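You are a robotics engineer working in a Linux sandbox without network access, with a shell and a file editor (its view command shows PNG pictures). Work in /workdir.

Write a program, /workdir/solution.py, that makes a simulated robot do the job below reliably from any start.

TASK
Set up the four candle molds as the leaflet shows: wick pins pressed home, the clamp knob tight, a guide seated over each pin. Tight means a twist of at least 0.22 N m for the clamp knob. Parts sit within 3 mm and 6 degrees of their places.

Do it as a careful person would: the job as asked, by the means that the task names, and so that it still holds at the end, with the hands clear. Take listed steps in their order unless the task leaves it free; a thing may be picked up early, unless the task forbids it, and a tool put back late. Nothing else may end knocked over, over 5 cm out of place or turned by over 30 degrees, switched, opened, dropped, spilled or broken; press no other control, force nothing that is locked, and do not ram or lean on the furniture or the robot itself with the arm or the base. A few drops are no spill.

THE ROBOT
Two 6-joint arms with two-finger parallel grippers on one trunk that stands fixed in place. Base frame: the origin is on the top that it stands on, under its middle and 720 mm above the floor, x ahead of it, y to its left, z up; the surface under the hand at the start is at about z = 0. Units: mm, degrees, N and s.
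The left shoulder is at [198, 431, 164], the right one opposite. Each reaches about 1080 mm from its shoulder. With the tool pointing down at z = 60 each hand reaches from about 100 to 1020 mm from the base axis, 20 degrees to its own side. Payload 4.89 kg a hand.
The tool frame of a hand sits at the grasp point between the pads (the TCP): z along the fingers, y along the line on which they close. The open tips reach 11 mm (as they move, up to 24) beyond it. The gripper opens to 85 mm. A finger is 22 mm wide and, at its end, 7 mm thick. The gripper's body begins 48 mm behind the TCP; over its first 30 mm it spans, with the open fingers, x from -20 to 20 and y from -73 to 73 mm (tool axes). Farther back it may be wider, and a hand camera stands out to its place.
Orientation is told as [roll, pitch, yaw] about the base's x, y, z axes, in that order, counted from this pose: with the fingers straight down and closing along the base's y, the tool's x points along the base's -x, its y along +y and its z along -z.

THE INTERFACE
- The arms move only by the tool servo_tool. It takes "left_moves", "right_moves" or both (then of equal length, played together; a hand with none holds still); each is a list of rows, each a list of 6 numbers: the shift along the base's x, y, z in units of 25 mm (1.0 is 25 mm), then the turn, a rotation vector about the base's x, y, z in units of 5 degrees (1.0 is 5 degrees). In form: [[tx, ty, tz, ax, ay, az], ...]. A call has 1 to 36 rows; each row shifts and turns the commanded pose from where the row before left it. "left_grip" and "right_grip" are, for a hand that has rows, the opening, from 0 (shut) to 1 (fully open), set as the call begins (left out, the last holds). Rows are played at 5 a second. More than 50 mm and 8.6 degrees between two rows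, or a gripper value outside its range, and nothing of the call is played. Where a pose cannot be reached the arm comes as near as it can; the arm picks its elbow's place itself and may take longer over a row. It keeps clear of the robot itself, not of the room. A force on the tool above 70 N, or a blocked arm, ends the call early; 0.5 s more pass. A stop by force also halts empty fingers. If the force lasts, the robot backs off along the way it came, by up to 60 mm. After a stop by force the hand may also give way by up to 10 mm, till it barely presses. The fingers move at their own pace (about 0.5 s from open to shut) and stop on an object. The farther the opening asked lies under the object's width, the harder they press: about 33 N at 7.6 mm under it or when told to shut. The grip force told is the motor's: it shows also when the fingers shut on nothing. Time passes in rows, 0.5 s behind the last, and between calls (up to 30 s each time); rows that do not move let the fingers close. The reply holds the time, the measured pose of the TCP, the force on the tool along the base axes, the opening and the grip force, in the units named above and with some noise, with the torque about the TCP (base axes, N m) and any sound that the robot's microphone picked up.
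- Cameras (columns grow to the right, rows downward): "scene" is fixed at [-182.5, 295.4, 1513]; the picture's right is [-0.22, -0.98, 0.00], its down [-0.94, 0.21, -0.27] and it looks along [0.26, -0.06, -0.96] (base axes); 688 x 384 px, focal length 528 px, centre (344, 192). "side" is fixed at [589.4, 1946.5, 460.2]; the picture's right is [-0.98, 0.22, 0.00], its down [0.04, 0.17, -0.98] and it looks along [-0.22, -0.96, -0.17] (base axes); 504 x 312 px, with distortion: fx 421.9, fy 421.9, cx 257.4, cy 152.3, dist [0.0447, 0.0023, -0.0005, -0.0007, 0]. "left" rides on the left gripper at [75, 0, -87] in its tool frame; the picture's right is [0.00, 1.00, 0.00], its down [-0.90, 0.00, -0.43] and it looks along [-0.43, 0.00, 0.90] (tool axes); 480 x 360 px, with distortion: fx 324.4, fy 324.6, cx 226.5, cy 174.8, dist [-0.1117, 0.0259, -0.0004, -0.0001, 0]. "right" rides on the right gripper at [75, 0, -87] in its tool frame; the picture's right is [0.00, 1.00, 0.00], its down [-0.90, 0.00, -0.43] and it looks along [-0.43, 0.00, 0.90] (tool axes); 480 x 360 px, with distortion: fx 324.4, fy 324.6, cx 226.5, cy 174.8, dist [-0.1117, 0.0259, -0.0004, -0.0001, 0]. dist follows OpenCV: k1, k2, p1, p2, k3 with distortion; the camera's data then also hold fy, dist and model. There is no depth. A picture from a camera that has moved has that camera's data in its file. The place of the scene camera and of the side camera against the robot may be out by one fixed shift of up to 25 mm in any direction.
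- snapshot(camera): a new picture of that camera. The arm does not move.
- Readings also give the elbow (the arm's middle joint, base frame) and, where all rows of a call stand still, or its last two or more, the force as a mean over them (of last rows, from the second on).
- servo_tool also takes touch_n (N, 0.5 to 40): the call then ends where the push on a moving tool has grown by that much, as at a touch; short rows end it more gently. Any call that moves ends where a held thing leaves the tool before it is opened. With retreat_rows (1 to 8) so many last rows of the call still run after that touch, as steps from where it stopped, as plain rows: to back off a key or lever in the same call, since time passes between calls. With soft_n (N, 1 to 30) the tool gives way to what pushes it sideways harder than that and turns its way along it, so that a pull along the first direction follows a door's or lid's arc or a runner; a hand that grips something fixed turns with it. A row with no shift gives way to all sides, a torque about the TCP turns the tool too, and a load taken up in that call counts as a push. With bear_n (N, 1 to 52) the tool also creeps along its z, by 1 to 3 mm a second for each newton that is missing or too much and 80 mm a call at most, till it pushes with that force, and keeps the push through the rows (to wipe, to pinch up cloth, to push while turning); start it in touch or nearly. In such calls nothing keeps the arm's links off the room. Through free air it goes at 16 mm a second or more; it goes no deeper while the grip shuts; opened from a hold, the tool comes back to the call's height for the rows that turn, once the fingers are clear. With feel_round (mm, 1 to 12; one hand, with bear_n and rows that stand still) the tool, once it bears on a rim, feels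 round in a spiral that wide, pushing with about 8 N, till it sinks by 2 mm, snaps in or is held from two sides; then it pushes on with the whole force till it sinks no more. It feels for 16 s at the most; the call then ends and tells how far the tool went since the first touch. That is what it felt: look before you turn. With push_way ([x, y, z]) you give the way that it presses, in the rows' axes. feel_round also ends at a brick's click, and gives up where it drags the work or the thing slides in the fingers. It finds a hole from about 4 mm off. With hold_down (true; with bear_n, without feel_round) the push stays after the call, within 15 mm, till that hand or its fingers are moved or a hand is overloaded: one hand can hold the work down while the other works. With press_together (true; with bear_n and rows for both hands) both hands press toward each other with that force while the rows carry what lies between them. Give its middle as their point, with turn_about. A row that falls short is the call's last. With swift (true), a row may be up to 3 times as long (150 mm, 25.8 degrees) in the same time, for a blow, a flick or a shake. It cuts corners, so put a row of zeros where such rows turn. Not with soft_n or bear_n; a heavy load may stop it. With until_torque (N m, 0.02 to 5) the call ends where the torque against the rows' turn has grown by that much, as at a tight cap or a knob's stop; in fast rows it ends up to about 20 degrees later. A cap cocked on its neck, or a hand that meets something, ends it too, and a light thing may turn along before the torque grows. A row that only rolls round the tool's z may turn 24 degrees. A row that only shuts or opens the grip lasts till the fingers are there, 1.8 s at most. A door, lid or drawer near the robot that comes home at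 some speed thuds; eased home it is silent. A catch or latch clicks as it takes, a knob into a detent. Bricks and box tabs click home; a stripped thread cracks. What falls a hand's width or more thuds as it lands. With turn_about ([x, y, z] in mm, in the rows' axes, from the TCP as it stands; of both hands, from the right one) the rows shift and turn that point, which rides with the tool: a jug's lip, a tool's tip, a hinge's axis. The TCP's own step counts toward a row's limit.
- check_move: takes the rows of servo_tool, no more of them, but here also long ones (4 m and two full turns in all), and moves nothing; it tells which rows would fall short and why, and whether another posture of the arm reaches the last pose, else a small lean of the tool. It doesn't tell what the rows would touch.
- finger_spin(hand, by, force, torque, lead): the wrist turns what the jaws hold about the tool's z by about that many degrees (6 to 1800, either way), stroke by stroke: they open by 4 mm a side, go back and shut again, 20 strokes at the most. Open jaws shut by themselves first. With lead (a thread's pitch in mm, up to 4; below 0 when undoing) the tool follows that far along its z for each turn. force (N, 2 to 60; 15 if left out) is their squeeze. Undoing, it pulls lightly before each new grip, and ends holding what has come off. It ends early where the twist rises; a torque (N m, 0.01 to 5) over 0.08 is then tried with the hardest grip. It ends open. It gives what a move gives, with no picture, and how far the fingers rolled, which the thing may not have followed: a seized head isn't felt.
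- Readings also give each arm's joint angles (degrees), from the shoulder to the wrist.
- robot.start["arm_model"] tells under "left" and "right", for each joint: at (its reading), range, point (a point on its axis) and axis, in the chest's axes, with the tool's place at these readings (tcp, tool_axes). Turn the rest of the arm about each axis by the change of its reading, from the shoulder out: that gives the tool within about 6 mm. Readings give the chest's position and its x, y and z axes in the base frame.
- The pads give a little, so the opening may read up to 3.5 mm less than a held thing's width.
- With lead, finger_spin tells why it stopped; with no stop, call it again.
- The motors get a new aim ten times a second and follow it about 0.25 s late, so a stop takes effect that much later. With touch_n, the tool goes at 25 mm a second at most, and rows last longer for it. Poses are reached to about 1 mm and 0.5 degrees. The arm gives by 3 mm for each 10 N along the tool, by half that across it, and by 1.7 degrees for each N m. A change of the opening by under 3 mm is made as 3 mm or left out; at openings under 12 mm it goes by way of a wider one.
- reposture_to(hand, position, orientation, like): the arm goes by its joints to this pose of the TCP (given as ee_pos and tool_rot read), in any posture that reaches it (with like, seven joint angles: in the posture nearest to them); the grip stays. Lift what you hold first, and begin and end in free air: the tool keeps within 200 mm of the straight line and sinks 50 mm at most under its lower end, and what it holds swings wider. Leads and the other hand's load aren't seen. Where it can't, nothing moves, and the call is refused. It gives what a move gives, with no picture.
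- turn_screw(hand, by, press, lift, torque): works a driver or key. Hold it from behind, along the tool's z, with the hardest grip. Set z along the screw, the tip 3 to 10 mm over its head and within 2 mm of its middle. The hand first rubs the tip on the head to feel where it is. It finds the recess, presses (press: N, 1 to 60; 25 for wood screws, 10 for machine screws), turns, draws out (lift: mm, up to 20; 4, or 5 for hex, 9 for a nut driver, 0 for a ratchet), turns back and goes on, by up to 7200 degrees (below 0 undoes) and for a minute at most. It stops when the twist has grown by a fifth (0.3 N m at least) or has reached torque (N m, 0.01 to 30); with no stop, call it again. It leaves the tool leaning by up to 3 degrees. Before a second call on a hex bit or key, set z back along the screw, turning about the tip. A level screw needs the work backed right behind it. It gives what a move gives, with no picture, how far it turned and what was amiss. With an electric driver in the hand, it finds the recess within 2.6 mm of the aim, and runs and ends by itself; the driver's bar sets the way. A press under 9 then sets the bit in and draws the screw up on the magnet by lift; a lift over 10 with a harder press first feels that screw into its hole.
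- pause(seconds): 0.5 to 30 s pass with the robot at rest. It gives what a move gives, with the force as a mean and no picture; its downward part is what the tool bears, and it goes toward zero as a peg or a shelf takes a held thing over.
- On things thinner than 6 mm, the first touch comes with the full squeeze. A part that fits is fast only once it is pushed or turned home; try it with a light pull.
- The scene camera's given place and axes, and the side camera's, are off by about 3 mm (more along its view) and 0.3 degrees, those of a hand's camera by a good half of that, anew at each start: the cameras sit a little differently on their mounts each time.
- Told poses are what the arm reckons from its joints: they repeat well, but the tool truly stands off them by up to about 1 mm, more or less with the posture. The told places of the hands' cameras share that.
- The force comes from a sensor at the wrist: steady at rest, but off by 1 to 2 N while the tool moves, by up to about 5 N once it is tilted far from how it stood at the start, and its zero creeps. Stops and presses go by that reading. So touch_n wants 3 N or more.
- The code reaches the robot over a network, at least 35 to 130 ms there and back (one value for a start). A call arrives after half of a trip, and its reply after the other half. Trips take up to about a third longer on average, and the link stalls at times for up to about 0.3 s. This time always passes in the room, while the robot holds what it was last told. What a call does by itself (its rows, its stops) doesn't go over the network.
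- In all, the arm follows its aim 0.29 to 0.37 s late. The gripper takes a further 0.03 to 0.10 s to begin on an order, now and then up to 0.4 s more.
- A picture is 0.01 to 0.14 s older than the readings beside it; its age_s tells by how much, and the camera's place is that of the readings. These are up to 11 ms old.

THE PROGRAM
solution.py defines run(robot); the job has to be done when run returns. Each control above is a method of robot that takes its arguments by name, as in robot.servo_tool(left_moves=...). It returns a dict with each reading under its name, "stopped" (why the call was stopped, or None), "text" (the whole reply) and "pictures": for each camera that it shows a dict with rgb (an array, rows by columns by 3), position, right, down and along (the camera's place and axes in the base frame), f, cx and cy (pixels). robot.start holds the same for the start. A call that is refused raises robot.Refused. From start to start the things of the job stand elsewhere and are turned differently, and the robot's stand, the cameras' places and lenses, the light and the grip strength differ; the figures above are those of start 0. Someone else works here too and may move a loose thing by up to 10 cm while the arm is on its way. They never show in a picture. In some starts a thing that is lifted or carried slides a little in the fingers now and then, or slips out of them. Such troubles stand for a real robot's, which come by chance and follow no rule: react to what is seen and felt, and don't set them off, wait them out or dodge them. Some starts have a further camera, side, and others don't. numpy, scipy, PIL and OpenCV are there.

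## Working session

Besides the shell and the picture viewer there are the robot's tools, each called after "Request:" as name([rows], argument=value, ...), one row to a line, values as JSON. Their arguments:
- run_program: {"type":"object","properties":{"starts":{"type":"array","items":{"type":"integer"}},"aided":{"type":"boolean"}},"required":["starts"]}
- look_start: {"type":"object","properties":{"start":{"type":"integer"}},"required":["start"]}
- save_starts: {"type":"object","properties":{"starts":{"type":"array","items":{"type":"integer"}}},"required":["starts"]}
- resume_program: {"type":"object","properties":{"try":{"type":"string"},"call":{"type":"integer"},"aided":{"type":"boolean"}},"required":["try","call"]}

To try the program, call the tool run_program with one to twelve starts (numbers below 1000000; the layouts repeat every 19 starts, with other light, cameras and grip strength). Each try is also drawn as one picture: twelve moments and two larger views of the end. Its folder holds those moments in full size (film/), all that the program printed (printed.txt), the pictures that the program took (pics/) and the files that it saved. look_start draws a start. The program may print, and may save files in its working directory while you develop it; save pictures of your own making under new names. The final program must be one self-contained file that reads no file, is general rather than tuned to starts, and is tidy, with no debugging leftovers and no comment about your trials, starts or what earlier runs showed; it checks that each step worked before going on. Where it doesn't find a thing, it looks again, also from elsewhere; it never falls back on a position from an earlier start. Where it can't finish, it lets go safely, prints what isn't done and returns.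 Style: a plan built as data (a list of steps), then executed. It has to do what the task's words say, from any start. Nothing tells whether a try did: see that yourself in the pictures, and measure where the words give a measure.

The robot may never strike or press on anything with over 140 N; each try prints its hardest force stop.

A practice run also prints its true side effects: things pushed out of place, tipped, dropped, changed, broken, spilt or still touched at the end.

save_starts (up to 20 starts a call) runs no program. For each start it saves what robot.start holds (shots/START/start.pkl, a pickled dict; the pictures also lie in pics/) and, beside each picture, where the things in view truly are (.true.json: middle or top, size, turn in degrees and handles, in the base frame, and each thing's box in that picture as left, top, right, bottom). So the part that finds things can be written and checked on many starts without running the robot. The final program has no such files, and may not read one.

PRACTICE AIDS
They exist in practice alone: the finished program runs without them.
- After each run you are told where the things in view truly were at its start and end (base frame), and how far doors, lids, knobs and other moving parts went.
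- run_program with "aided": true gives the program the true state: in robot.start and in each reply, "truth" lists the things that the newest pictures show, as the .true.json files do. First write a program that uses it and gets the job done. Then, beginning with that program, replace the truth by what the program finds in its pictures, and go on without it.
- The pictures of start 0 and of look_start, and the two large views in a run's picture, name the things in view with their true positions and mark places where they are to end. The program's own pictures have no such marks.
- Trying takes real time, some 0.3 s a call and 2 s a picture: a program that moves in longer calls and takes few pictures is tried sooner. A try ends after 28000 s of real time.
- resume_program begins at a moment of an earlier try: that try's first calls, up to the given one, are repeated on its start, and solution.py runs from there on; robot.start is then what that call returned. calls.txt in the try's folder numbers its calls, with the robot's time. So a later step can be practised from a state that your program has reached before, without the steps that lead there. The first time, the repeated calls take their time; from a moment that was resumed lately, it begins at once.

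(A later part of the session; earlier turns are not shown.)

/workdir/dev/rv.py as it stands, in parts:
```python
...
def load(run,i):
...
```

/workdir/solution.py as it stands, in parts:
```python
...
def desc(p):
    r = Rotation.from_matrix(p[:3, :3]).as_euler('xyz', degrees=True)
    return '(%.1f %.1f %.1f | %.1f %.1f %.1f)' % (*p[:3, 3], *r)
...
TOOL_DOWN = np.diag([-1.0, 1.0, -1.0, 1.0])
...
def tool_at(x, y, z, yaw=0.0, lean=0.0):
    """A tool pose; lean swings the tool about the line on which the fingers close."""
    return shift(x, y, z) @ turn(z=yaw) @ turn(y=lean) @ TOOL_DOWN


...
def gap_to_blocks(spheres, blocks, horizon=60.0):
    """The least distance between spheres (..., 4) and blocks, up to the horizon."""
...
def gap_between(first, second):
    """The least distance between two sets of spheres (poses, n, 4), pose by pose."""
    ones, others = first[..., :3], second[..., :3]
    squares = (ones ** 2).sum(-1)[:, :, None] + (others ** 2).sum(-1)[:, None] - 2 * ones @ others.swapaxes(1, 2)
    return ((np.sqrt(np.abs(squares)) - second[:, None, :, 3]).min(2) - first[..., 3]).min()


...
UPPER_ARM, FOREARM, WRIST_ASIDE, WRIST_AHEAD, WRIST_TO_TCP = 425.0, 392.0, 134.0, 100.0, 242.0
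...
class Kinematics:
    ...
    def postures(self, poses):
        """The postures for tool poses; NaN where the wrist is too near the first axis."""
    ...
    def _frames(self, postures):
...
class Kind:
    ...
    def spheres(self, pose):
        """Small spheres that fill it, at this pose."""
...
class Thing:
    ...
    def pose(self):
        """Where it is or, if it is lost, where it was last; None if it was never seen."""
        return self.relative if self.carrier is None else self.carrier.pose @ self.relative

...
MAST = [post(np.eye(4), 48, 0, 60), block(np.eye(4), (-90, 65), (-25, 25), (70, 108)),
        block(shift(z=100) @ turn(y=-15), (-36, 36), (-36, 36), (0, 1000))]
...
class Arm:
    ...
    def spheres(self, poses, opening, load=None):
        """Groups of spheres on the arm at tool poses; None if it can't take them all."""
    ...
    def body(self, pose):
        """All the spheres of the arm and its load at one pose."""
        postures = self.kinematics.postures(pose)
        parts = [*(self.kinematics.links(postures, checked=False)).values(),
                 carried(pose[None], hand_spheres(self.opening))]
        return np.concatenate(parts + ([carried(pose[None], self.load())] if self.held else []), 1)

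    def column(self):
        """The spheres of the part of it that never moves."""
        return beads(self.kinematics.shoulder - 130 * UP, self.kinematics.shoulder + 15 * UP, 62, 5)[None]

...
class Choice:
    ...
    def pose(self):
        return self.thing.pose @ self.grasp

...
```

```bash
cd /workdir; cat src/30_parts.py; ls runs | tail -12; ls runs/031_start47 | head
```

```text
# ---------------------------------------------------------------------------
# The parts. Each one's frame lies in the middle of its underside.
# ---------------------------------------------------------------------------

POCKETS = [(42.0, 42.0), (-42.0, 42.0), (-42.0, -42.0), (42.0, -42.0)]
RACK_SLOTS = [shift(x, 0, 5) for x in (-60.0, -20.0, 20.0, 60.0)]
PIN_LENGTH, STUD_TOP = 115.0, 124.0
PIN_AXIS = np.outer(np.linspace(0, PIN_LENGTH, 60), UP)
END_OVER_END = shift(z=PIN_LENGTH) @ turn(x=180)


def lobe(index):
    angle = np.radians(np.linspace(-14, 14, 7))
    radius = 17.15 + 1.45 * np.cos(6 * angle)
    line = np.r_[np.c_[radius * np.cos(angle), radius * np.sin(angle)], [(0.0, 0.0)]]
    return apply(turn(z=60 * index), np.r_[np.c_[line, np.full(8, 13.0)], np.c_[line, np.full(8, 26.0)]])


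BASE = Shape([Solid(brick((-85, 85), (-85, 85), (17.9, 18)), "slate"), Solid(brick((-85, 85), (-85, 85), (0, 17.9))),
              Solid(drum(4.5, 18, STUD_TOP))])
OPEN_POCKETS = [Shape([], [Rim(27.6, (x, y, 18), "dark")]) for x, y in POCKETS]
SEAL = Shape([Solid(drum(27, 0, 14), "red"), Solid(drum(21.3, 14, 23, 19.8), "red")])
FALLEN_SEAL = SEAL + Shape([], [Rim(19.8, (0, 0, 23.01), "either"), Rim(3.0, (0, 0, 23.01), "dark")])
TUBE = Shape([Solid(drum(24, 0, 74.9)), Solid(drum(27, 60, 65), "either")], [Rim(21.8, (0, 0, 75), "dark")])
FALLEN_TUBE = Shape([Solid(drum(24, 0.1, 74.9), "shaded"), Solid(drum(27, 60, 65), "shaded")],
                    [Rim(21.8, (0, 0, z), "dark") for z in (0, 75)])
PLATE = Shape([Solid(brick((-75, 75), (-75, 75), (0, 5)), "dark"), Solid(drum(13, 5, 23))],
              [rim for x, y in POCKETS for rim in bore(25, x, y, 0.01, 5, "light")])
KNOB = Shape([Solid(lobe(index), "green") for index in range(6)]
             + [Solid(drum(15.9, 13, 26), "green"), Solid(drum(11, 0, 13), "green")])
GUIDE = Shape([Solid(brick((-28, 28), (-6, 6), (7.5, 19)), "yellow"), Solid(drum(8, 7.5, 19), "yellow")],
              [Rim(2.3, (0, 0, 19.1), "dark")])
FALLEN_GUIDE = GUIDE + Shape([Solid(brick((x - 3, x + 3), (-6, 6), (0, 7.5)), "yellow") for x in (-18, 18)])
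RACK = Shape([Solid(brick((-80, 80), (-25, 25), (0, 5)), "wood"), Solid(brick((-80, 80), (-15, 15), (5, 35)), "wood")])
PIN = Shape([Solid(drum(2, 0, PIN_LENGTH), "either")])


def finger_bodies(opening):
    """Convex bodies in the tool frame that cover the fingers as the hand's camera sees them."""
    tip, inner, knuckle = tip_depth(opening), opening / 2, 44 + 0.18 * opening
    pad = brick((-11, 11.5), (inner, inner + 8), (tip - 38, tip))
    heel = np.r_[brick((-11, 12), (inner + 4, inner + 11), (tip - 9,)),
                 brick((-14, 14.5), (inner, inner + 15), (tip - 38,))]
    links = np.r_[brick((-18, 19), (inner - 1, inner + 20), (tip - 38,)),
                  brick((-18, 19), (min(inner, 12) - 1, knuckle + 14), (-75,))]
    return [body * (1, side, 1) for body in (pad, heel, links) for side in (-1, 1)]


@dataclass(frozen=True)
class Hold:
    """A way to take a part: the pads close toward a point at a height on its axis, the tips a depth beyond it."""
    width: float
    squeeze: float          # the opening asked for
    height: float
    depth: float
    yaws: tuple             # of the tool, against the part
    leans: tuple = (0,)     # away from the part's top, to either side
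    rolls: tuple = (0,)     # a quarter turn makes the fingers close along the part's axis

    def grasps(self):
        """The tool's poses in the part's frame."""
        leans, reach = sorted({*self.leans, *np.negative(self.leans)}), shift(z=self.depth - tip_depth(self.width))
        return np.array([tool_at(0, 0, self.height, yaw, lean) @ turn(x=roll) @ reach
                         for lean, yaw, roll in itertools.product(leans, self.yaws, self.rolls)])

    @property
    def tips(self):
        """The corners of the closed finger tips in the tool frame."""
        return brick((-11, 11), (-self.width / 2 - 7, self.width / 2 + 7), (tip_depth(self.width),))


@dataclass(frozen=True)
class Mark:
    """A patch of a material that shows from above at a height: a rounded rectangle, perhaps with holes."""
    material: str
    height: float
    half: tuple
    radius: float = 0.0
    holes: tuple = ()       # (x, y, radius) each

    def zones(self, points):
        """Which of these level points lie on the patch, and which in a band around it."""
        out = np.abs(points) - self.half
        depth = length(np.maximum(out, 0)) + np.minimum(out.max(-1), 0) - self.radius
        inside = depth <= 0
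        for x, y, radius in self.holes:
            inside &= length(points - (x, y)) > radius
        return inside, abs(depth - 6) < 3.5


@dataclass(frozen=True, eq=False)
class Rest:
    """A way in which a part lies on the table, and the marks by which it then shows."""
    marks: tuple
    period: float = 0.0     # the turn about the vertical after which it looks the same; 0 if it is round
    lookalikes: tuple = ()  # turns about the vertical that only a fit of the shape tells apart
    attitude: np.ndarray = field(default_factory=lambda: np.eye(4))


@dataclass(frozen=True, eq=False)
class Kind:
    name: str
    count: int
    material: str
    shapes: tuple           # its edges when it stands upright, and then those for any other pose
    boxes: tuple            # the room it takes: (xs, ys, zs, radius) each
    rests: tuple            # the first is the upright one
    holds: tuple = ()       # the first is the one for fitting it
    on_side: float = 90.0   # the tilt at which it is let go on its side; less for one that would roll over

    @property
    def period(self):
        return self.rests[0].period

    @property
    def shape(self):
        return self.shapes[-1]

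    def shape_at(self, pose):
        return self.shapes[0 if tilt_of(pose) < 15 else -1]

    def middle(self, pose):
        return apply(pose, self.shape.middle)

    def resting(self, up):
        """Its pose on a level spot when this direction of its own points up."""
        pose = np.eye(4)
        pose[:3, :3] = Rotation.align_vectors([UP], [up])[0].as_matrix()
        return shift(*-self.middle(pose)[:2], -(self.shape.corners @ up).min()) @ pose

    def blocks(self, pose):
        return [block(pose, *box) for box in self.boxes]

    def spheres(self, pose):
        """Small spheres that fill it, at this pose."""
        points = []
        for xs, ys, zs, radius in self.boxes:
            spans = np.array([xs, ys, zs], float) + np.outer((radius, radius, 0), (-1, 1))
            grid = brick(*(np.linspace(low, high, 2 + int((high - low) / 20)) for low, high in spans))
            if radius:
                grid[:, :2] *= np.minimum(1, radius / np.maximum(length(grid[:, :2]), 1e-6))[:, None]
            points.append(grid)
        points = apply(pose, np.vstack(points))
        return np.c_[points, np.zeros(len(points))]


def round_box(radius, low, high):
    return (0, 0), (0, 0), (low, high), radius


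def square_box(x, y, low, high):
    return (-x, x), (-y, y), (low, high), 0


ANY_YAW, BOSS_FLATS = tuple(range(0, 360, 15)), tuple(np.arange(0, 360, 22.5))
KNOB_FLATS, KNOB_LOBES = tuple(range(0, 360, 60)), tuple(range(30, 360, 60))
FROM_ABOVE, FROM_ASIDE, FROM_BELOW = (0, 15, 30, 45, 55, 65, 72), (45, 55, 65, 75, 90, 105), (120, 135, 150, 165, 180)
ENDWISE = (ANY_YAW, (0,), (-90, 90))
POCKET_HOLES = tuple((x, y, 27) for x, y in POCKETS)

base = Kind("mold base", 1, "slate", (BASE,), (square_box(85, 85, 0, 18), round_box(4.5, 18, STUD_TOP)),
            (Rest((Mark("slate", 18, (84, 84), 0, POCKET_HOLES),), 90),))
rack = Kind("pin rack", 1, "wood", (RACK,), (square_box(80, 25, 0, 5), square_box(80, 15, 5, 35)),
            (Rest((Mark("wood", 20, (80, 22)),), 180),))
seal = Kind("rubber seal", 4, "red", (SEAL, FALLEN_SEAL), (round_box(27, 0, 14), round_box(21.3, 14, 23)),
            (Rest((Mark("red", 14, (0, 0), 26),)),),
            (Hold(53, 43, 14, 6, ANY_YAW), Hold(53, 43, 12, 6, ANY_YAW, FROM_ABOVE),
             Hold(53, 43, 8, 6, ANY_YAW, FROM_ASIDE[3:] + (110, 125) + FROM_BELOW[1:]), Hold(23, 13, 11.5, 0, *ENDWISE)),
            on_side=56.0)
pin = Kind("wick pin", 4, "wire", (PIN,), (round_box(2, 0, PIN_LENGTH),), (Rest(()),),
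           (Hold(4, 0, 69, 24.4, ANY_YAW),
            *(Hold(4, 0, height, 4, ANY_YAW, (30, *FROM_ASIDE, 115, 125, 135, 150)) for height in (57.5, 82, 33))))
tube = Kind("mold tube", 4, "tubing", (TUBE, FALLEN_TUBE), (round_box(24, 0, 75), round_box(27, 60, 65)),
            (Rest((Mark("hollow", 75, (0, 0), 20), Mark("metal", 71, (0, 0), 27, ((0, 0, 21),)))),
             Rest((Mark("metal", 30, (36, 23)),), 360, (180,), shift(-37.5, 0, 24) @ turn(y=87.2))),
            (Hold(54, 42, 62.5, 12, ANY_YAW), Hold(54, 42, 62.5, 12, ANY_YAW, FROM_ABOVE),
             Hold(48, 36, 33, 10, ANY_YAW, FROM_ASIDE + FROM_BELOW[:3]), Hold(48, 36, 12, 12, ANY_YAW, FROM_BELOW[3:]),
             Hold(75, 63, 37.5, -8, *ENDWISE)))
plate = Kind("clamp plate", 1, "black", (PLATE,), (square_box(75, 75, 0, 5), round_box(13, 5, 23)),
             (Rest((Mark("black", 5, (74, 74), 0, POCKET_HOLES),), 90),),
             (Hold(24, 0, 15, 7.5, BOSS_FLATS), Hold(24, 0, 21, 5, BOSS_FLATS, FROM_ABOVE[1:4])))
knob = Kind("clamp knob", 1, "green", (KNOB,), (round_box(18.6, 13, 26), round_box(11, 0, 13)),
            (Rest((Mark("green", 21, (0, 0), 17),), 60, (20, -20)),),
            (Hold(34, 20, 20, 10, KNOB_FLATS), Hold(34, 20, 20, 8, KNOB_FLATS, FROM_ABOVE),
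             Hold(37, 22, 20, 8, KNOB_LOBES, FROM_ABOVE + FROM_ASIDE + FROM_BELOW), Hold(26, 14, 13, 4, *ENDWISE)))
guide = Kind("pin guide", 4, "yellow", (GUIDE, FALLEN_GUIDE), (square_box(28, 8, 0, 19),),
             (Rest((Mark("yellow", 14, (27, 6.5)),), 180),),
             (Hold(56, 46, 13, 7, (90, 270)), Hold(56, 46, 14, 6, (90, 270), FROM_ABOVE + FROM_ASIDE + FROM_BELOW),
              Hold(16, 5, 14, 7, (0, 180), FROM_ABOVE + FROM_BELOW[3:]), Hold(11.5, 0, 13.25, 5, (0, 180), *ENDWISE[1:])))
KINDS = (base, rack, plate, seal, tube, knob, guide, pin)


@dataclass(eq=False)
class Thing:
    kind: Kind
    state: str = "lost"         # lost, loose, held or fitted
    carrier: "Thing" = None     # the thing that it sits in and moves with
    relative: np.ndarray = None
    site: int = None            # the pocket that it is fitted in or over
    fast: bool = False          # whether it is pressed or screwed home

    @property
    def pose(self):
        """Where it is or, if it is lost, where it was last; None if it was never seen."""
        return self.relative if self.carrier is None else self.carrier.pose @ self.relative

    @property
    def shape(self):
        return self.kind.shape_at(self.pose)

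    @property
    def middle(self):
        return self.kind.middle(self.pose)

    def put(self, state, pose, carrier=None, site=None):
        self.state, self.carrier, self.site = state, carrier, site
        self.relative = pose if carrier is None else inverse(carrier.pose) @ pose
030_start3
030_start8
031_start38
031_start39
031_start40
031_start41
031_start42
031_start43
031_start44
031_start45
031_start46
031_start47
calls.txt
film
film.png
log.txt
pics
printed.txt
solution.py
v001.pkl
v002.pkl
v003.pkl
```

```bash
cd /workdir; grep -n "" runs/031_start47/log.txt | sed -n '1,200p' | cut -c1-190 | grep -v sighting | head -120; 
```

```text
1:== look over the table 0 real 0 cpu 0
2:  [v001 left]
3:   leaflet (548.0 252.0 0.0 | 0.0 27.7 -4.0) (551.1 252.6 0.0 | 0.0 27.7 -3.4) 0.47 1.0
4:  looked left 1 lost: [] (-500.0, 900.0) 2
5:  [v002 left]
6:   leaflet (548.0 252.0 0.0 | 0.0 27.7 -4.0) (551.1 252.6 0.0 | 0.0 27.7 -3.4) 0.47 1.0
7:  looked left 2 lost: [] (-500.0, 900.0) 2
8:  [v003 left]
9:   leaflet (548.0 252.0 0.0 | 0.0 27.7 -4.0) (551.1 252.6 0.0 | 0.0 27.7 -3.4) 0.47 1.0
10:  looked left 3 lost: [] (-500.0, 900.0) 2
11:  [v004 right]
12:   leaflet (548.0 252.0 0.0 | 0.0 27.7 -4.0) (551.1 252.6 0.0 | 0.0 27.7 -3.4) 0.47 1.0
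13:  looked right 4 lost: [] [np.float64(-500.0), np.float64(900.0)] 2
14:  [v005 right]
15:   leaflet (548.0 252.0 0.0 | 0.0 27.7 -4.0) (551.1 252.6 0.0 | 0.0 27.7 -3.4) 0.47 1.0
16:  looked right 5 lost: [] [np.float64(-500.0), np.float64(900.0)] 2
17:  [v006 right]
18:   leaflet (552.0 252.0 0.0 | 0.0 27.7 -4.0) (552.8 251.2 0.0 | -0.0 27.7 -3.4) 0.66 1.0
37:  looked right 6 lost: [] [np.float64(-500.0), np.float64(900.0)] 2
38:== check the right camera 38 real 40 cpu 7
39:  [v007 right]
40:  [v008 right]
41:  [v009 right]
42:  [v010 right]
43:  [v011 right]
44:  mount right 5 (0.6 -0.3 -2.6 | -0.1 0.1 -0.0) (274.6 200.5 0.0 | 0.0 0.0 -0.1) 1.0
45:== check the left camera 71 real 66 cpu 8
46:  [v012 left]
47:  [v013 left]
48:  [v014 left]
49:  [v015 left]
50:  [v016 left]
51:  mount left 5 (-0.3 0.0 -5.2 | -0.0 -0.0 0.0) (275.1 200.6 0.0 | 0.0 0.0 -0.1) 1.0
52:== seat rubber seal 1 109 real 97 cpu 9
53:take rubber seal left (464.2 95.2 28.3 | 0.0 0.0 105.0) 0 77.0 [0. 0. 1.] 108.6
54:  [v017 left]
55:  sight rubber seal (-0.3 0.2 0.0 | 0.0 0.0 0.0) 0.99 1.0
56:  [v018 left]
57:  sight rubber seal (-0.1 0.1 0.0 | 0.0 0.0 0.0) 0.95 1.0
58:  closed 47.2 14.9 [-0.4   0.43  2.15] (463.9 96.2 28.7 | -0.3 -0.1 105.1)
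59:  [v019 left]
60:  in hand (1.3 -0.3 0.0 | 0.0 0.0 -0.0) 0.63 [0.55, 0.56, 0.52, 0.18] 47.2
61:  sight mold base (-0.1 0.2 0.0 | 0.0 0.0 0.0) 0.93 0.41
62:   stop left stopped in row 11 (left hand): the force on the tool changed by as much as was asked; the  47.2 (315.7 240.6 40.7 | -0.2 -0.3 -135.3) [0.4 0.1 0.3] 151.3
63:  lowered 0.0 True [-0.2 -0.5] [0.4 0.1 0.3] 47.2
64:  [v020 left]
65:  sight rubber seal (-0.1 0.2 0.0 | 0.0 0.0 -0.0) 1.0 0.62
66:== seat rubber seal 2 154 real 151 cpu 10
67:take rubber seal right (214.3 443.3 28.3 | 0.0 0.0 165.0) 0 77.0 [0. 0. 1.] 79.1
68:  [v021 right]
69:  sight rubber seal (-1.3 -0.1 0.0 | 0.0 0.0 0.0) 0.98 1.0
70:  [v022 right]
71:  sight rubber seal (-0.2 0.1 0.0 | 0.0 0.0 0.0) 0.98 1.0
72:  closed 43.2 0.0 [-0.31 -0.44  0.02] (213.2 439.6 80.1 | -0.1 0.1 165.0)
73:!! seat rubber seal 2: the rubber seal is not where it should be
74:== find what is lost 197 real 186 cpu 12
75:  examine [213. 443.  12.]
76:  [v023 left]
77:  [v024 left]
78:  [v025 left]
79:  sight rubber seal (-0.2 0.8 0.0 | 0.0 0.0 0.0) 0.98 0.79
80:  sight mold tube (-0.0 0.8 0.0 | 0.0 0.0 0.0) 0.86 1.0
82:   backed rubber seal 1502 [0.66 0.62 0.61]
83:   fit rubber seal (214.0 443.9 0.9 | 0.6 1.0 21.9) 1 0.87 0.8 238 True
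84:   fit rubber seal (214.0 443.9 0.9 | 0.3 1.0 -0.0) 1 0.87 0.8 236 True
85:   fit rubber seal (214.0 443.9 0.9 | 1.0 -0.6 106.3) 1 0.87 0.8 236 True
86:  found rubber seal (214.0 443.9 0.0 | 0.0 0.0 21.9) 0 
87:== seat rubber seal 2 230 real 216 cpu 14
88:take rubber seal right (214.0 443.9 28.3 | 0.0 0.0 171.9) 0 77.0 [0. 0. 1.] 205.2
89:  [v026 right]
90:  sight rubber seal (-1.2 -0.2 0.0 | 0.0 0.0 0.0) 1.0 1.0
91:  [v027 right]
92:  sight rubber seal (-0.0 0.0 0.0 | 0.0 0.0 0.0) 0.97 1.0
93:  closed 43.2 0.2 [-0.16 -0.09 -0.15] (214.4 441.1 85.3 | -0.1 -0.1 170.8)
94:!! seat rubber seal 2: the rubber seal is not where it should be
95:== find what is lost 268 real 247 cpu 17
96:  examine [213. 443.  12.]
97:  [v028 left]
98:  [v029 left]
99:  [v030 left]
100:  sight rubber seal (0.0 0.0 0.0 | 0.0 0.0 0.0) 0.98 0.77
101:  sight mold tube (-0.1 -0.1 0.0 | 0.0 0.0 0.0) 0.88 1.0
103:   backed rubber seal 1541 [0.63 0.6  0.59]
104:   fit rubber seal (214.0 443.8 0.8 | -0.5 -0.6 -146.1) 1 0.85 0.79 232 True
105:   fit rubber seal (214.0 443.8 0.7 | -0.3 0.8 -22.3) 1 0.85 0.79 231 True
106:   fit rubber seal (214.0 443.8 0.7 | 0.0 0.9 -0.0) 1 0.84 0.79 231 True
107:  found rubber seal (214.0 443.8 0.0 | 0.0 0.0 -146.1) 0 
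108:== seat rubber seal 2 305 real 280 cpu 19
109:take rubber seal right (214.0 443.8 28.3 | 0.0 0.0 168.9) 0 77.0 [0. 0. 1.] 275.3
110:  [v031 right]
111:  sight rubber seal (1.3 -0.1 0.0 | 0.0 0.0 -0.0) 0.99 1.0
112:  [v032 right]
113:  sight rubber seal (-0.2 -0.2 0.0 | 0.0 0.0 -0.0) 1.0 1.0
114:  closed 43.2 0.1 [-0.15 -0.39  0.59] (212.5 442.8 71.1 | -0.4 -0.1 169.1)
115:!! seat rubber seal 2: the rubber seal is not where it should be
116:== find what is lost 343 real 311 cpu 22
117:  examine [213. 443.  11.]
118:  [v033 left]
119:  [v034 left]
120:  [v035 left]
121:  sight rubber seal (0.1 -0.3 0.0 | 0.0 0.0 0.0) 1.0 0.77
122:  sight mold tube (0.3 -0.3 0.0 | 0.0 0.0 0.0) 0.84 1.0
124:   backed rubber seal 1509 [0.68 0.67 0.62]
125:   fit rubber seal (214.0 443.9 0.3 | -0.1 -0.9 178.8) 1 0.85 0.79 234 True
126:   fit rubber seal (214.0 443.8 0.3 | 0.1 0.8 -0.0) 1 0.84 0.79 233 True
127:   fit rubber seal (214.0 443.9 0.3 | 0.8 -0.0 75.1) 1 0.84 0.79 233 True
128:  found rubber seal (214.0 443.9 0.0 | 0.0 0.0 178.8) 0 
129:== seat rubber seal 2 379 real 341 cpu 24
130:take rubber seal right (214.0 443.9 28.3 | 0.0 0.0 163.8) 0 77.0 [0. 0. 1.] 350.6
131:  [v036 right]
132:  sight rubber seal (0.9 0.6 0.0 | 0.0 0.0 0.0) 0.97 1.0
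133:  [v037 right]
134:  sight rubber seal (0.1 -0.0 0.0 | 0.0 0.0 0.0) 0.98 1.0
135:  closed 43.2 0.1 [-0.55 -0.01  0.43] (213.9 440.4 86.8 | 0.0 0.2 164.5)
136:!! seat rubber seal 2: the rubber seal is not where it should be
137:== find what is lost 416 real 371 cpu 26
138:  examine [213. 443.  11.]
139:  [v038 left]
140:  [v039 left]
141:  [v040 left]
```

```bash
cd /workdir; head -c 1500 runs/031_start47/calls.txt; echo; grep -n "" runs/031_start47/calls.txt | sed -n '68,100p' | cut -c1-400
```

```text
1 2.6 s servo_tool
2 2.7 s snapshot
3 6.3 s servo_tool
4 6.4 s snapshot
5 12.4 s servo_tool
6 17.1 s servo_tool
7 17.2 s snapshot
8 19.8 s servo_tool
9 20.0 s snapshot
10 23.6 s servo_tool
11 23.7 s snapshot
12 31.9 s servo_tool
13 33.0 s servo_tool
14 36.7 s servo_tool
15 37.8 s servo_tool
16 37.9 s snapshot
17 51.0 s servo_tool
18 52.3 s servo_tool
19 52.4 s snapshot
20 56.7 s servo_tool
21 56.8 s snapshot
22 61.0 s servo_tool
23 61.1 s snapshot
24 65.3 s servo_tool
25 65.5 s snapshot
26 69.7 s servo_tool
27 70.8 s servo_tool
28 71.0 s snapshot
29 79.1 s servo_tool
30 87.1 s servo_tool
31 91.2 s servo_tool
32 91.3 s snapshot
33 95.5 s servo_tool
34 95.6 s snapshot
35 99.9 s servo_tool
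36 100.0 s snapshot
37 104.2 s servo_tool
38 104.3 s snapshot
39 108.6 s servo_tool
40 108.7 s snapshot
41 112.3 s servo_tool
42 117.2 s servo_tool
43 117.3 s snapshot
44 119.9 s servo_tool
45 120.0 s snapshot
46 121.2 s servo_tool
47 122.4 s servo_tool
48 123.5 s servo_tool
49 125.3 s servo_tool
50 126.8 s servo_tool
51 135.1 s servo_tool
52 141.8 s servo_tool
53 143.6 s servo_tool
54 144.7 s servo_tool
55 144.8 s snapshot
56 146.1 s servo_tool
57 147.2 s servo_tool
58 148.6 s servo_tool
59 151.3 s servo_tool
60 152.9 s servo_tool
61 154.4 s servo_tool
62 154.5 s snapshot
63 164.4 s servo_tool
64 172.3 s servo_tool
65 177.1 s servo_tool
66 179.6 s servo_tool
67 180.8 s servo_tool
68 181.9 s servo_tool
69 182.9 s servo_tool
70 183.0 s snapshot
71 184.0 s servo_tool
72 184.9 s servo_tool
73 185
68:68 181.9 s servo_tool
69:69 182.9 s servo_tool
70:70 183.0 s snapshot
71:71 184.0 s servo_tool
72:72 184.9 s servo_tool
73:73 185.9 s servo_tool
74:74 186.8 s servo_tool
75:75 187.7 s servo_tool
76:76 188.7 s servo_tool
77:77 189.6 s servo_tool
78:78 189.7 s snapshot
79:79 190.7 s servo_tool
80:80 191.7 s servo_tool
81:81 192.7 s servo_tool
82:82 194.4 s servo_tool
83:83 195.9 s servo_tool
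84:84 197.4 s servo_tool
85:85 199.1 s servo_tool
86:86 205.2 s servo_tool
87:87 211.2 s servo_tool
88:88 212.7 s servo_tool
89:89 212.8 s snapshot
90:90 217.8 s servo_tool
91:91 217.9 s snapshot
92:92 226.0 s servo_tool
93:93 227.4 s servo_tool
94:94 228.3 s servo_tool
95:95 229.2 s servo_tool
96:96 230.2 s servo_tool
97:97 230.3 s snapshot
98:98 239.8 s servo_tool
99:99 245.8 s servo_tool
100:100 246.7 s servo_tool
```

```bash
cd /workdir; cat dev/rv.py dev/why.py dev/devlog.py dev/off.py; cat dev/chk.py | head -60
```

```text
# saved views of a run
import sys; sys.path.insert(0,'/workdir/dev')
from off import *
import glob
class Snap(Rb):
    offline=True
    def snapshot(s,camera): return {'pictures':{camera:s.picture}}
def load(run,i):
    d=pickle.load(open(f'/workdir/runs/{run}/v{i:03d}.pkl','rb')); n=int(run.split('start')[1])
    pic=dict(d['picture']); pic['rgb']=cv2.imdecode(pic['rgb'],1)
    r=Snap(n); r.picture=pic; b=Bench(r); st=d['state']; restore(b,st)
    for a,s in zip(b.arms,st['arms']):
        a.pose=a.aim=s['pose']; a.opening=s['opening']; a.tint=s['tint']; a.mount=s['mount']; a.grip=s['grip']; a.calibrated=s['calibrated']
        a.held=None if s['held'] is None else b.things[s['held']]
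        if a.held: a.hold=min(a.held.kind.holds,key=lambda h:sum(getattr(h,k)!=v for k,v in s['hold'].items() if hasattr(h,k)))
    arm=b.arms[d['arm']=='right']; v=b.look(arm); v.rgb=pic['rgb']; v.truth=d.get('truth')
    return b,arm,v
def views(run,idx): return [load(run,i)[2] for i in idx]
def draw(v,items=(),scale=2,blind=True):
    im=cv2.resize(np.clip(v.colours*170,0,255).astype(np.uint8)[...,::-1],None,fx=scale,fy=scale,interpolation=cv2.INTER_CUBIC)
    if blind:
        cs,_=cv2.findContours(cv2.resize(v.blind,None,fx=scale,fy=scale,interpolation=0),cv2.RETR_LIST,cv2.CHAIN_APPROX_SIMPLE); cv2.drawContours(im,cs,-1,(255,128,0),1)
    for shape,pose in items:
        for pts,_,_ in shape.edges(pose,v,4.0):
            for p in v.pixels(apply(pose,pts)): cv2.circle(im,tuple(((p+.5)*scale-.5).round().astype(int).tolist()),1,(255,0,255),-1)
    return np.ascontiguousarray(im[::-1,::-1])
def sheet(ims,cols,out='/tmp/a.png'):
    ims=list(ims)
    while len(ims)%cols: ims.append(ims[0]*0)
    cv2.imwrite(out,np.vstack([np.hstack(ims[i:i+cols]) for i in range(0,len(ims),cols)]))
def ortho(vs,z=0,xs=(-100,820),ys=(-1000,1000),pitch=3):
    P=plane(shift(z=z),np.arange(xs[1],xs[0],-pitch),np.arange(ys[1],ys[0],-pitch)); tot=np.zeros(P.shape,np.float32); w=np.zeros(P.shape[:2],np.float32)
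    for v in vs:
        loc=v.local(P); px=v.lens(loc); k=v.sees(P)*((np.maximum(v.eye[2]-z,0)/length(loc))**10+.002)
        tot+=k[...,None]*v.read(v.colours,px); w+=k
    return np.clip(tot/(w[...,None]+1e-9)*170,0,255).astype(np.uint8)[...,::-1].copy()
# why can't a thing be taken?
from off import *
def parts(sp,poses):
    g=sp.arm.spheres(poses,sp.opening,sp.load)
    if g is None:
        P=sp.arm.kinematics.postures(np.reshape(poses,(-1,4,4))); return 'joints' if np.isfinite(P).all() else 'axis'
    hand=g['hand']; front=np.concatenate([hand,g['wrist']],1); limbs=np.concatenate([g['upper arm'],g['forearm'],g['wrist']],1); trunk=np.concatenate([g['column'],g['upper arm']],1)
    d=dict(table=10*(hand[...,2]-hand[...,3]).min(),hand=gap_to_blocks(hand,sp.blocks)-2,limbs=gap_to_blocks(limbs,sp.blocks)-8,mast=gap_to_blocks(np.concatenate([hand,limbs],1),MAST)-6,self=gap_between(front,trunk)-SELF_GAP,fore=gap_between(g['forearm'],g['column'])-SELF_GAP,other=gap_between(np.concatenate([hand,limbs],1),sp.other)-SELF_GAP)
    return '+'.join(k for k,v in d.items() if v<0) or 'ok'
def why(b,t,upright=0):
    print(t.kind.name,desc(t.pose),'near',[(o.kind.name,o.middle[:2].round()) for o in b.standing() if o is not t and o.carrier is None and apart(o.pose,t.pose)<200],'leaflet',desc(b.leaflet))
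    for arm in b.arms:
        c=collections.Counter()
        for g in grips(t,t.kind.holds,upright):
            for hold,grasp,up in g:
                ch=Choice(arm,t,hold,grasp,up,hold.width+NARROW)
                r=parts(b.space(arm,ch.opening,[t]),along(straight(ch.hover,ch.pose),15,5))
                if r=='ok' and c['ok']+c['noway']<6 and not b.can_go(arm,ch.hover,[ch.pose],ch.opening): r='noway'
                c[r]+=1
        print(' ',arm.name,dict(c))
if __name__=='__main__':
    stub(); n=int(sys.argv[1]); b=setup(n,layout(n)); r,ev=execute(b); print(r)
    k=next(k for k in KINDS if k.name in r.split(':')[1])
    for t in b.of(k,'loose'): why(b,t)
import pickle, time, sys, warnings
warnings.filterwarnings('ignore', message='Gimbal')
np.set_printoptions(suppress=True, precision=2)
LOG = dict(file=None, n=0, t0=time.time(), level=1)
def desc(p):
    r = Rotation.from_matrix(p[:3, :3]).as_euler('xyz', degrees=True)
    return '(%.1f %.1f %.1f | %.1f %.1f %.1f)' % (*p[:3, 3], *r)
def log(*a, level=1):
    if LOG['file']: print(*a, file=LOG['file'], flush=True)
    elif level <= LOG['level']: print(*a)
def clock(bench): return '%.0f real %.0f cpu %.0f' % (max(a.reply['clock'] for a in bench.arms), time.time() - LOG['t0'], time.process_time())
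def start_log(bench):
    if 'offline' in vars(type(bench.robot)): return
    LOG['file'] = open('log.txt', 'w'); LOG['t0'] = time.time()
    import builtins
    globals()['print'] = lambda *a, **k: builtins.print(*a, **k) if 'file' in k else (builtins.print(*a), builtins.print('!!', *a, file=LOG['file'], flush=True))
def snap(bench):
    ix = {id(t): i for i, t in enumerate(bench.things)}
    return dict(things=[(t.kind.name, t.state, ix.get(id(t.carrier)), t.relative, t.site) for t in bench.things], leaflet=bench.leaflet, span=bench.span,
                arms=[dict(pose=a.pose, opening=a.opening, tint=a.tint, mount=a.mount, grip=a.grip, held=ix.get(id(a.held)),
                           hold=a.hold and {k: v for k, v in a.hold.__dict__.items() if k != 'grasps'}, calibrated=a.calibrated) for a in bench.arms])
def keep(bench, arm, view, picture):
    if 'offline' in vars(type(bench.robot)): return
    LOG['n'] += 1
    pic = dict(picture); pic['rgb'] = cv2.imencode('.png', picture['rgb'])[1]
    pickle.dump(dict(picture=pic, arm=arm.name, state=snap(bench), truth=LOG.get('truth')), open('v%03d.pkl' % LOG['n'], 'wb'))
    log('  [v%03d %s]' % (LOG['n'], arm.name))
def truth_near(kind, pose):
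    m = kind.middle(pose); c = [t for t in LOG.get('truth') or [] if t['name'] == kind.name]
    if not c: return ''
    t = min(c, key=lambda t: length(t['centre'] - m))
    return 'TRUE off %s tilt %s' % ((t['centre'] - m).round(0), t['tilt'])
# kinematic stand-in: runs the plan on known layouts without pictures
import sys; sys.path.insert(0,'/workdir/dev')
import lib, pickle, time, numpy as np
from lib import *
KN={k.name:k for k in KINDS}
def restore(b,st):
    for t,(name,state,c,rel,site) in zip(b.things,st['things']):
        t.state,t.relative,t.site=state,rel,site; t.carrier=None if c is None else b.things[c]
    b.leaflet=st['leaflet']; b.span=st['span'] if 'side' not in st and 'span' in st else (OFF[b.robot.n%19]-700,OFF[b.robot.n%19]+700)
OFF=[200,0,100,100,200,200,200,200,0,200,-100,-200,200,100,0,0,-100,100,200]
class Rb:
    offline=True
    class Refused(Exception): pass
    def __init__(s,n): s.start=pickle.load(open(f'/workdir/shots/{n%19}/start.pkl','rb')); s.rows=0; s.n=n
def play(a,poses,opening=None,**o):
    poses=list(poses); a.robot.rows+=len(poses)+3
    if not poses: return None
    a.pose=a.aim=poses[-1]; a.reply['clock']=a.robot.rows/5
    f=sys._getframe(2)
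    if f.f_code.co_name=='lower' and a.pose[2,3]<f.f_locals['goal'][2,3]-5:
        a.pose=a.aim=f.f_locals['goal']; return 'touch'
    if opening is not None:
        h=sys._getframe(2).f_locals.get('hold') if sys._getframe(2).f_code.co_name=='close_on' else None
        a.opening=h.width-0.5 if h and opening==h.squeeze else opening
    return None
def setup(n,st):
    b=Bench(Rb(n)); restore(b,st)
    for a in b.arms: a.calibrated=True
    return b
def fake_search(b):
    b.doubts.clear()
    for t in b.lost(): lodge(b,t,settled(t.kind,shift(z=0 if t.kind is pin and tilt_of(t.pose)<10 else -apply(t.pose,t.kind.shape.corners)[:,2].min())@t.pose))
def stub():
    lib.Arm.play=play; lib.Bench.look=lambda b,a:None
    lib.sight=lambda *a:True; lib.check_grip=lambda *a:None; lib.unladen=lambda v:v; lib.examine=lambda *a:None; lib.search=fake_search
    def sd(b,arm,seat,site):
        t,arm.held=arm.held,None; t.put('fitted',shift(z=-7)@seat,b.base); t.fast=True; arm.opening=51; arm.follow([straight(arm.aim,shift(z=65)@arm.aim)])
    FITTINGS[knob]=replace(FITTINGS[knob],finish=sd)
    def ph(b,arm,seat,site): arm.snapped=True; press_home(b,arm,seat,site)
    FITTINGS[pin]=replace(FITTINGS[pin],finish=ph)
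def execute(b,verbose=False,until=None):
    ev=[]; fails=collections.Counter()
    lib.log=lambda *a,**k:(ev.append(a),verbose and print(*a))
    while (st:=[s for s in open_steps(b) if s.action not in (survey,calibrate)]):
        s=st[0]
        if until and until(s): break
        try:
            (fake_search if s.action is search else s.action)(b,*s.arguments)
            if not s.is_done(b,*s.arguments): raise Trouble('not yet')
        except Trouble as e:
            fails[s]+=1
            if str(e)!='not yet' or fails[s]>2: return 'FAIL %s: %s'%(s.title,e),ev
    return 'ok',ev
def brief(ev): return ' '.join(e[1].split()[1][:2]+e[2][0].upper()+('%d'%e[4] if e[4] else '')+('n' if e[5]-KN[e[1]].holds[e[4]].width<12 else '') if e[0]=='take' else '>' if e[0]=='set aside' else 'DRAW%d'%length(e[2]) for e in ev if e[0] in('take','set aside','draw base'))
LEAF={0:(560,200),2:(560,125),4:(500,200),5:(540,200),6:(540,150),7:(540,100),8:(520,60),9:(540,200)}
def layouts():
    L=pickle.load(open('/workdir/dev/layouts.pkl','rb'))
    for n,st in L.items():
        if st['leaflet'] is None: st['leaflet']=shift(*LEAF[n])@turn(y=27.7)
        st['things']=[t if t[1]!='lost' else (t[0],'loose',None,shift(587,-60),None) for t in st['things']]
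    return L
def random_layout(seed):
    r=np.random.default_rng(seed); U=r.uniform
    off=np.clip(U(-260,260),-200,200); dy=U(-90,90); leaf=shift(U(535,560),off+dy)@turn(z=U(-8,8))@turn(y=27.7)
    cols=[(60,420),(60,-420)]; placed=[]
    LB=block(leaf,(0,30),(-212,212),(0,328))
    def put(kind,gen,colgap=8):
        for _ in range(5000):
            p=gen(); sp=kind.spheres(p)
            if gap_to_blocks(sp,placed+[post(shift(*c),88,0,200) for c in cols]+[post(np.eye(4),60,0,200),LB])>colgap and sp[:,0].min()>-40 and abs(sp[:,1]-off).max()<690:
                placed.extend(block(p,xs,ys,(0,200),rad) for xs,ys,_,rad in kind.boxes); return p
        raise RuntimeError
    B=put(base,lambda:shift(U(200,400),np.clip(off+U(-60,120),-190,240))@turn(z=U(-20,20)))
    bx,by=B[:2,3]
    R=put(rack,lambda:shift(np.clip(bx+U(-200,30),150,400),by+U(-255,-150))@turn(z=U(70,130)),20)
    P=put(plate,lambda:shift(np.clip(bx+U(-190,140),95,430),by+U(-490,-350))@turn(z=U(0,90)),10)
    def left(): return shift(U(0,530),off+(U(60,560) if U()<0.88 else U(-160,60)))@turn(z=U(0,360))
    def right(): return shift(U(70,500) if U()<0.9 else U(500,590),off+(U(-360,0) if U()<0.8 else U(0,210)))@turn(z=U(0,360))
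    th=[('mold base','loose',None,B,None),('pin rack','loose',None,R,None),('clamp plate','loose',None,P,None)]
    for k,g in ((seal,left),(tube,left),(knob,right),(guide,right)):
        for _ in range(k.count): th.append((k.name,'loose',None,put(k,g,14),None))
    if U()<0.15:
        placed[:]=placed[:-5]+placed[-5:]; i=7; 
        try: th[i]=(tube.name,'loose',None,put(tube,lambda:left()@tube.rests[1].attitude,14),None)
        except RuntimeError: pass
    th+=[('wick pin','loose',1,shift(s,0,5),None) for s in RACK_SLOTS]
    return dict(things=th,leaflet=leaf,span=(off-700,off+700))
def layout(n): return layouts()[n] if n<100 else random_layout(n)
if __name__=='__main__':
    stub(); L=layouts()
    for n in [int(a) for a in sys.argv[1:]] or L:
        b=setup(n,layout(n)); t0=time.time(); r,ev=execute(b,len(sys.argv)==2)
        print(n,r,brief(ev),'rows %ds cpu %.0fs'%(b.robot.rows/5,time.time()-t0),flush=True)
import sys,pickle,re; sys.path.insert(0,'dev')
from k import *
np.set_printoptions(linewidth=200,suppress=True,precision=0)
I=np.eye(4)
mast=[post(I,48,0,60),block(I,(-90,65),(-25,25),(70,108)),block(shift(0,0,100)@turn(y=-15),(-18,18),(-18,18),(0,1000))]
rows=[]
for h,n,Ts,text in pickle.load(open('runs/008_start6/chk.pkl','rb')):
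    k=Kinematics((60,420 if h=='left' else -420,164))
    m=re.search(r'\(row (\d+): ([^;]*); short by ([\d.]+)',text)
    if not m: print(h,n,text[:60]); continue
    i=int(m[1])-1
    if i<5: continue
    d=Ts[i-1][:3,3]-Ts[i][:3,3]; T=Ts[i].copy(); T[:3,3]+=d/length(d)*min(float(m[3]),length(d))
    c=k.postures(T); L=k.links(c)
    if L is None: rows.append((n>=60,-99,'joint '+m[2])); continue
    H=carried(T[None],hand_spheres(85))
    g=[gap_between(H,L['column'])[0],gap_between(H,L['upper arm'])[0],gap_between(H,L['forearm'])[0],gap_between(L['wrist'],L['column'])[0],gap_between(L['wrist'],L['upper arm'])[0],gap_between(L['forearm'],L['column'])[0],gap_to_blocks(H,mast,200),gap_to_blocks(L['wrist'],mast,200)]
    rows.append((n>=60,min(g),f'{np.argmin(g)} {np.array(g)} {c[0]} {m[2][-12:]}'))
from collections import Counter
print(Counter(r[2] for r in rows if r[1]==-99))
for mastrow in(False,True):
    R=sorted([r for r in rows if r[0]==mastrow and r[1]>-99],key=lambda r:-r[1])
    print(len(R),np.percentile([r[1] for r in R],[0,10,25,50,75,90,100]))
    for r in R[:12]: print(round(r[1]),r[2])
```

```bash
cd /workdir/dev; cat > /tmp/q.py <<'EOF'
import sys; sys.path.insert(0,'/workdir/dev')
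from rv import *
b,arm,v=load('031_start47',22)
print(arm.name,desc(arm.pose@TOOL_DOWN), desc(b.arms[0].pose@TOOL_DOWN))
for z in (100,85,70,50,28):
    p=tool_at(214,443.3,z,165)
    P=arm.kinematics.postures(p); print(z,P)
    g=arm.spheres(p,77)
    o=b.arms[0].body(b.arms[0].pose); oc=b.arms[0].column()
    print('  ',{k:(round(gap_between(g[k],o)),round(gap_between(g[k],oc)),round(gap_to_blocks(g[k],MAST,200))) for k in ('hand','wrist','forearm','upper arm')})
    ahead, aside, link, _, tool_z, wrist = arm.kinematics._frames(P)
    end = wrist - WRIST_AHEAD * link - WRIST_ASIDE * aside
    out, high = (end * ahead).sum(1), end[:, 2]
    print('  bend',np.degrees(np.arccos((out ** 2 + high ** 2 - UPPER_ARM ** 2 - FOREARM ** 2)/ (2 * UPPER_ARM * FOREARM))))
print(b.arms[0].kinematics.postures(b.arms[0].pose))
EOF
OMP_NUM_THREADS=1 python3 /tmp/q.py; cat > /workdir/dev/probe.py <<'EOF'
def run(robot):
    s=robot.start
    print(s['text'])
    print(robot.check_move(right_moves=[[0,0,-0.4,0,0,0]]*8)['text'])
    r=robot.servo_tool(right_moves=[[0,0,-0.2,0,0,0]]*4, touch_n=6)
    print(r['text']); print({k:v for k,v in r.items() if k not in('text','pictures')})
    r=robot.servo_tool(right_moves=[[0,0,-0.2,0,0,0]]*4, touch_n=6)
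    print(r['text'])
    r=robot.servo_tool(right_moves=[[0,0,-0.2,0,0,0]]*4, touch_n=6)
    print(r['text']); print(r['stopped'])
    c=robot.check_move(right_moves=[[0,0,-0.4,0,0,0]]*8); print(c)
EOF
cd /workdir; cp dev/probe.py solution.py
```

```text
right (213.2 439.6 80.2 | -0.1 0.1 165.0) (450.2 319.6 401.8 | -0.5 0.0 3.5)
100 [[ 71.09 866.75 177.9   -0.    -0.   -93.91]]
   {'hand': (54, 54, 200), 'wrist': (63, 75, 200), 'forearm': (107, 208, 171), 'upper arm': (184, 351, 13)}
  bend [31.12]
85 [[ 71.09 866.75 162.9   -0.    -0.   -93.91]]
   {'hand': (53, 53, 200), 'wrist': (59, 68, 200), 'forearm': (112, 201, 170), 'upper arm': (183, 350, 13)}
  bend [32.78]
70 [[ 71.09 866.75 147.9   -0.    -0.   -93.91]]
   {'hand': (53, 53, 200), 'wrist': (56, 62, 200), 'forearm': (118, 194, 170), 'upper arm': (182, 348, 13)}
  bend [34.23]
50 [[ 71.09 866.75 127.9   -0.    -0.   -93.91]]
   {'hand': (53, 53, 200), 'wrist': (51, 56, 200), 'forearm': (129, 186, 169), 'upper arm': (180, 344, 12)}
  bend [35.88]
28 [[ 71.09 866.75 105.9   -0.    -0.   -93.91]]
   {'hand': (53, 53, 200), 'wrist': (45, 53, 200), 'forearm': (134, 178, 168), 'upper arm': (178, 339, 12)}
  bend [37.36]
[[ -5.33 379.37 479.69   0.02  -0.5   -1.83]]
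```

Request:
resume_program(try="031_start47", call=70)

```text
start 47: the program ran to its end; ended at 186 s after 5 calls; force stops 0; side effects: none; picture: runs/032_start47/film.png
truly, at the start (base frame, mm): mold base middle [275.0, 200.0, 62.0], turned -90.0 degrees; rubber seal middle [464.0, 94.0, 12.0], turned 83.0 degrees; mold tube middle [116.0, 600.0, 38.0], turned -79.0 degrees; pin guide middle [141.0, -115.0, 10.0], turned -62.0 degrees; rubber seal middle [214.0, 443.0, 12.0], turned -8.0 degrees; mold tube middle [134.0, 255.0, 38.0], turned -95.0 degrees; pin guide middle [72.0, 155.0, 10.0], turned -165.0 degrees; rubber seal middle [342.0, 533.0, 12.0], turned 97.0 degrees; mold tube middle [301.0, 447.0, 38.0], turned -152.0 degrees; pin guide middle [439.0, 285.0, 10.0], turned 174.0 degrees; rubber seal middle [317.0, 684.0, 12.0], turned -116.0 degrees; mold tube middle [415.0, 362.0, 38.0], turned 103.0 degrees; pin guide middle [587.0, -41.0, 10.0], turned -75.0 degrees; clamp plate middle [203.0, -273.0, 12.0], turned 167.0 degrees; wick pin middle [256.0, 55.0, 63.0], turned -79.0 degrees; wick pin middle [263.0, 16.0, 63.0], turned -79.0 degrees
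truly, at the end (base frame, mm): mold base middle [275.0, 200.0, 62.0], turned -90.0 degrees; rubber seal middle [317.0, 242.0, 24.0], turned -158.0 degrees; mold tube middle [116.0, 600.0, 38.0], turned -79.0 degrees; rubber seal middle [214.0, 443.0, 12.0], turned -8.0 degrees; mold tube middle [134.0, 255.0, 38.0], turned -95.0 degrees; pin guide middle [72.0, 155.0, 10.0], turned -165.0 degrees; rubber seal middle [342.0, 533.0, 12.0], turned 97.0 degrees; mold tube middle [301.0, 447.0, 38.0], turned -152.0 degrees; pin guide middle [439.0, 285.0, 10.0], turned 174.0 degrees; rubber seal middle [317.0, 684.0, 12.0], turned -116.0 degrees; mold tube middle [415.0, 362.0, 38.0], turned 103.0 degrees; pin guide middle [587.0, -41.0, 10.0], turned -75.0 degrees; clamp plate middle [203.0, -273.0, 12.0], turned 167.0 degrees; wick pin middle [256.0, 55.0, 63.0], turned -79.0 degrees; wick pin middle [263.0, 16.0, 63.0], turned -79.0 degrees; wick pin middle [271.0, -24.0, 63.0], turned -79.0 degrees
", "right joints allow a turn about the tool's z of": [110.0, 0.0], 'chest position': [0.1, 0.0, 164.1], 'chest axes': [[1.0, 0.0, 0.0], [0.0, 1.0, 0.0], [0.0, 0.0, 1.0]]}
clock: 184.9
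left_ee_pos: [450.3, 319.6, 402.7]
left_tool_rot: [-0.5, 0.0, 3.5]
left_ft_force: [-0.2, -0.1, -0.1]
left_moment: [0.0, -0.02, -0.02]
left_grip_width: 66.8
left_finger_force: 0.1
left_joint angles: [-5.3, -14.5, 0.0, 94.3, 79.8, 89.5, -1.8]
left_elbow: [-45.0, 402.9, 576.1]
right_ee_pos: [214.1, 438.9, 79.9]
right_tool_rot: [-0.1, 0.1, 165.0]
right_ft_force: [-0.3, -0.4, 0.2]
right_moment: [0.03, -0.04, 0.01]
right_grip_width: 77.2
right_finger_force: 0.1
right_joint angles: [71.0, 61.3, 0.0, 35.5, 96.9, 90.1, -93.9]
right_elbow: [174.9, -65.1, 367.9]
right hand out of reach, approached as far as the arm can: row 1 (row 1: the arm would meet the robot's body; short by 5.0 mm and 0.0 degrees)
right joints allow a turn about the tool's z of: [110.0, 0.0]
chest position: [0.1, 0.0, 164.1]
chest axes: [[1.0, 0.0, 0.0], [0.0, 1.0, 0.0], [0.0, 0.0, 1.0]]
clock: 185.8
left_ee_pos: [450.3, 319.6, 402.7]
left_tool_rot: [-0.5, 0.0, 3.5]
left_ft_force: [-0.3, 0.0, -0.3]
left_moment: [0.0, -0.02, -0.01]
left_grip_width: 66.8
left_finger_force: 0.1
left_joint angles: [-5.3, -14.5, 0.0, 94.3, 79.8, 89.5, -1.8]
left_elbow: [-45.0, 402.9, 576.1]
right_ee_pos: [214.1, 438.9, 79.9]
right_tool_rot: [-0.1, 0.1, 165.0]
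right_ft_force: [-0.5, -0.3, 0.0]
right_moment: [0.02, -0.09, 0.02]
right_grip_width: 77.2
right_finger_force: 0.0
right_joint angles: [71.0, 61.3, 0.0, 35.5, 96.9, 90.1, -93.9]
right_elbow: [174.9, -65.1, 367.9]
right hand out of reach, approached as far as the arm can: row 1 (row 1: the arm would meet the robot's body; short by 5.0 mm and 0.0 degrees)
right joints allow a turn about the tool's z of: [110.0, 0.0]
chest position: [0.1, 0.0, 164.1]
chest axes: [[1.0, 0.0, 0.0], [0.0, 1.0, 0.0], [0.0, 0.0, 1.0]]
None
{'stopped': None, 'text': "right hand would fall short: row 1, 2, 3, 4, 5, 6, 7, 8 (row 1: the arm would meet the robot's body; short by 10.0 mm and 0.0 degrees; no clear posture reaches the last pose from here; it does with the tool turned by [13.0, 7.0, 0.0] degrees about the base axes)", 'right hand would fall short': "row 1, 2, 3, 4, 5, 6, 7, 8 (row 1: the arm would meet the robot's body; short by 10.0 mm and 0.0 degrees; no clear posture reaches the last pose from here; it does with the tool turned by [13.0, 7.0, 0.0] degrees about the base axes)", 'pictures': {}}
```

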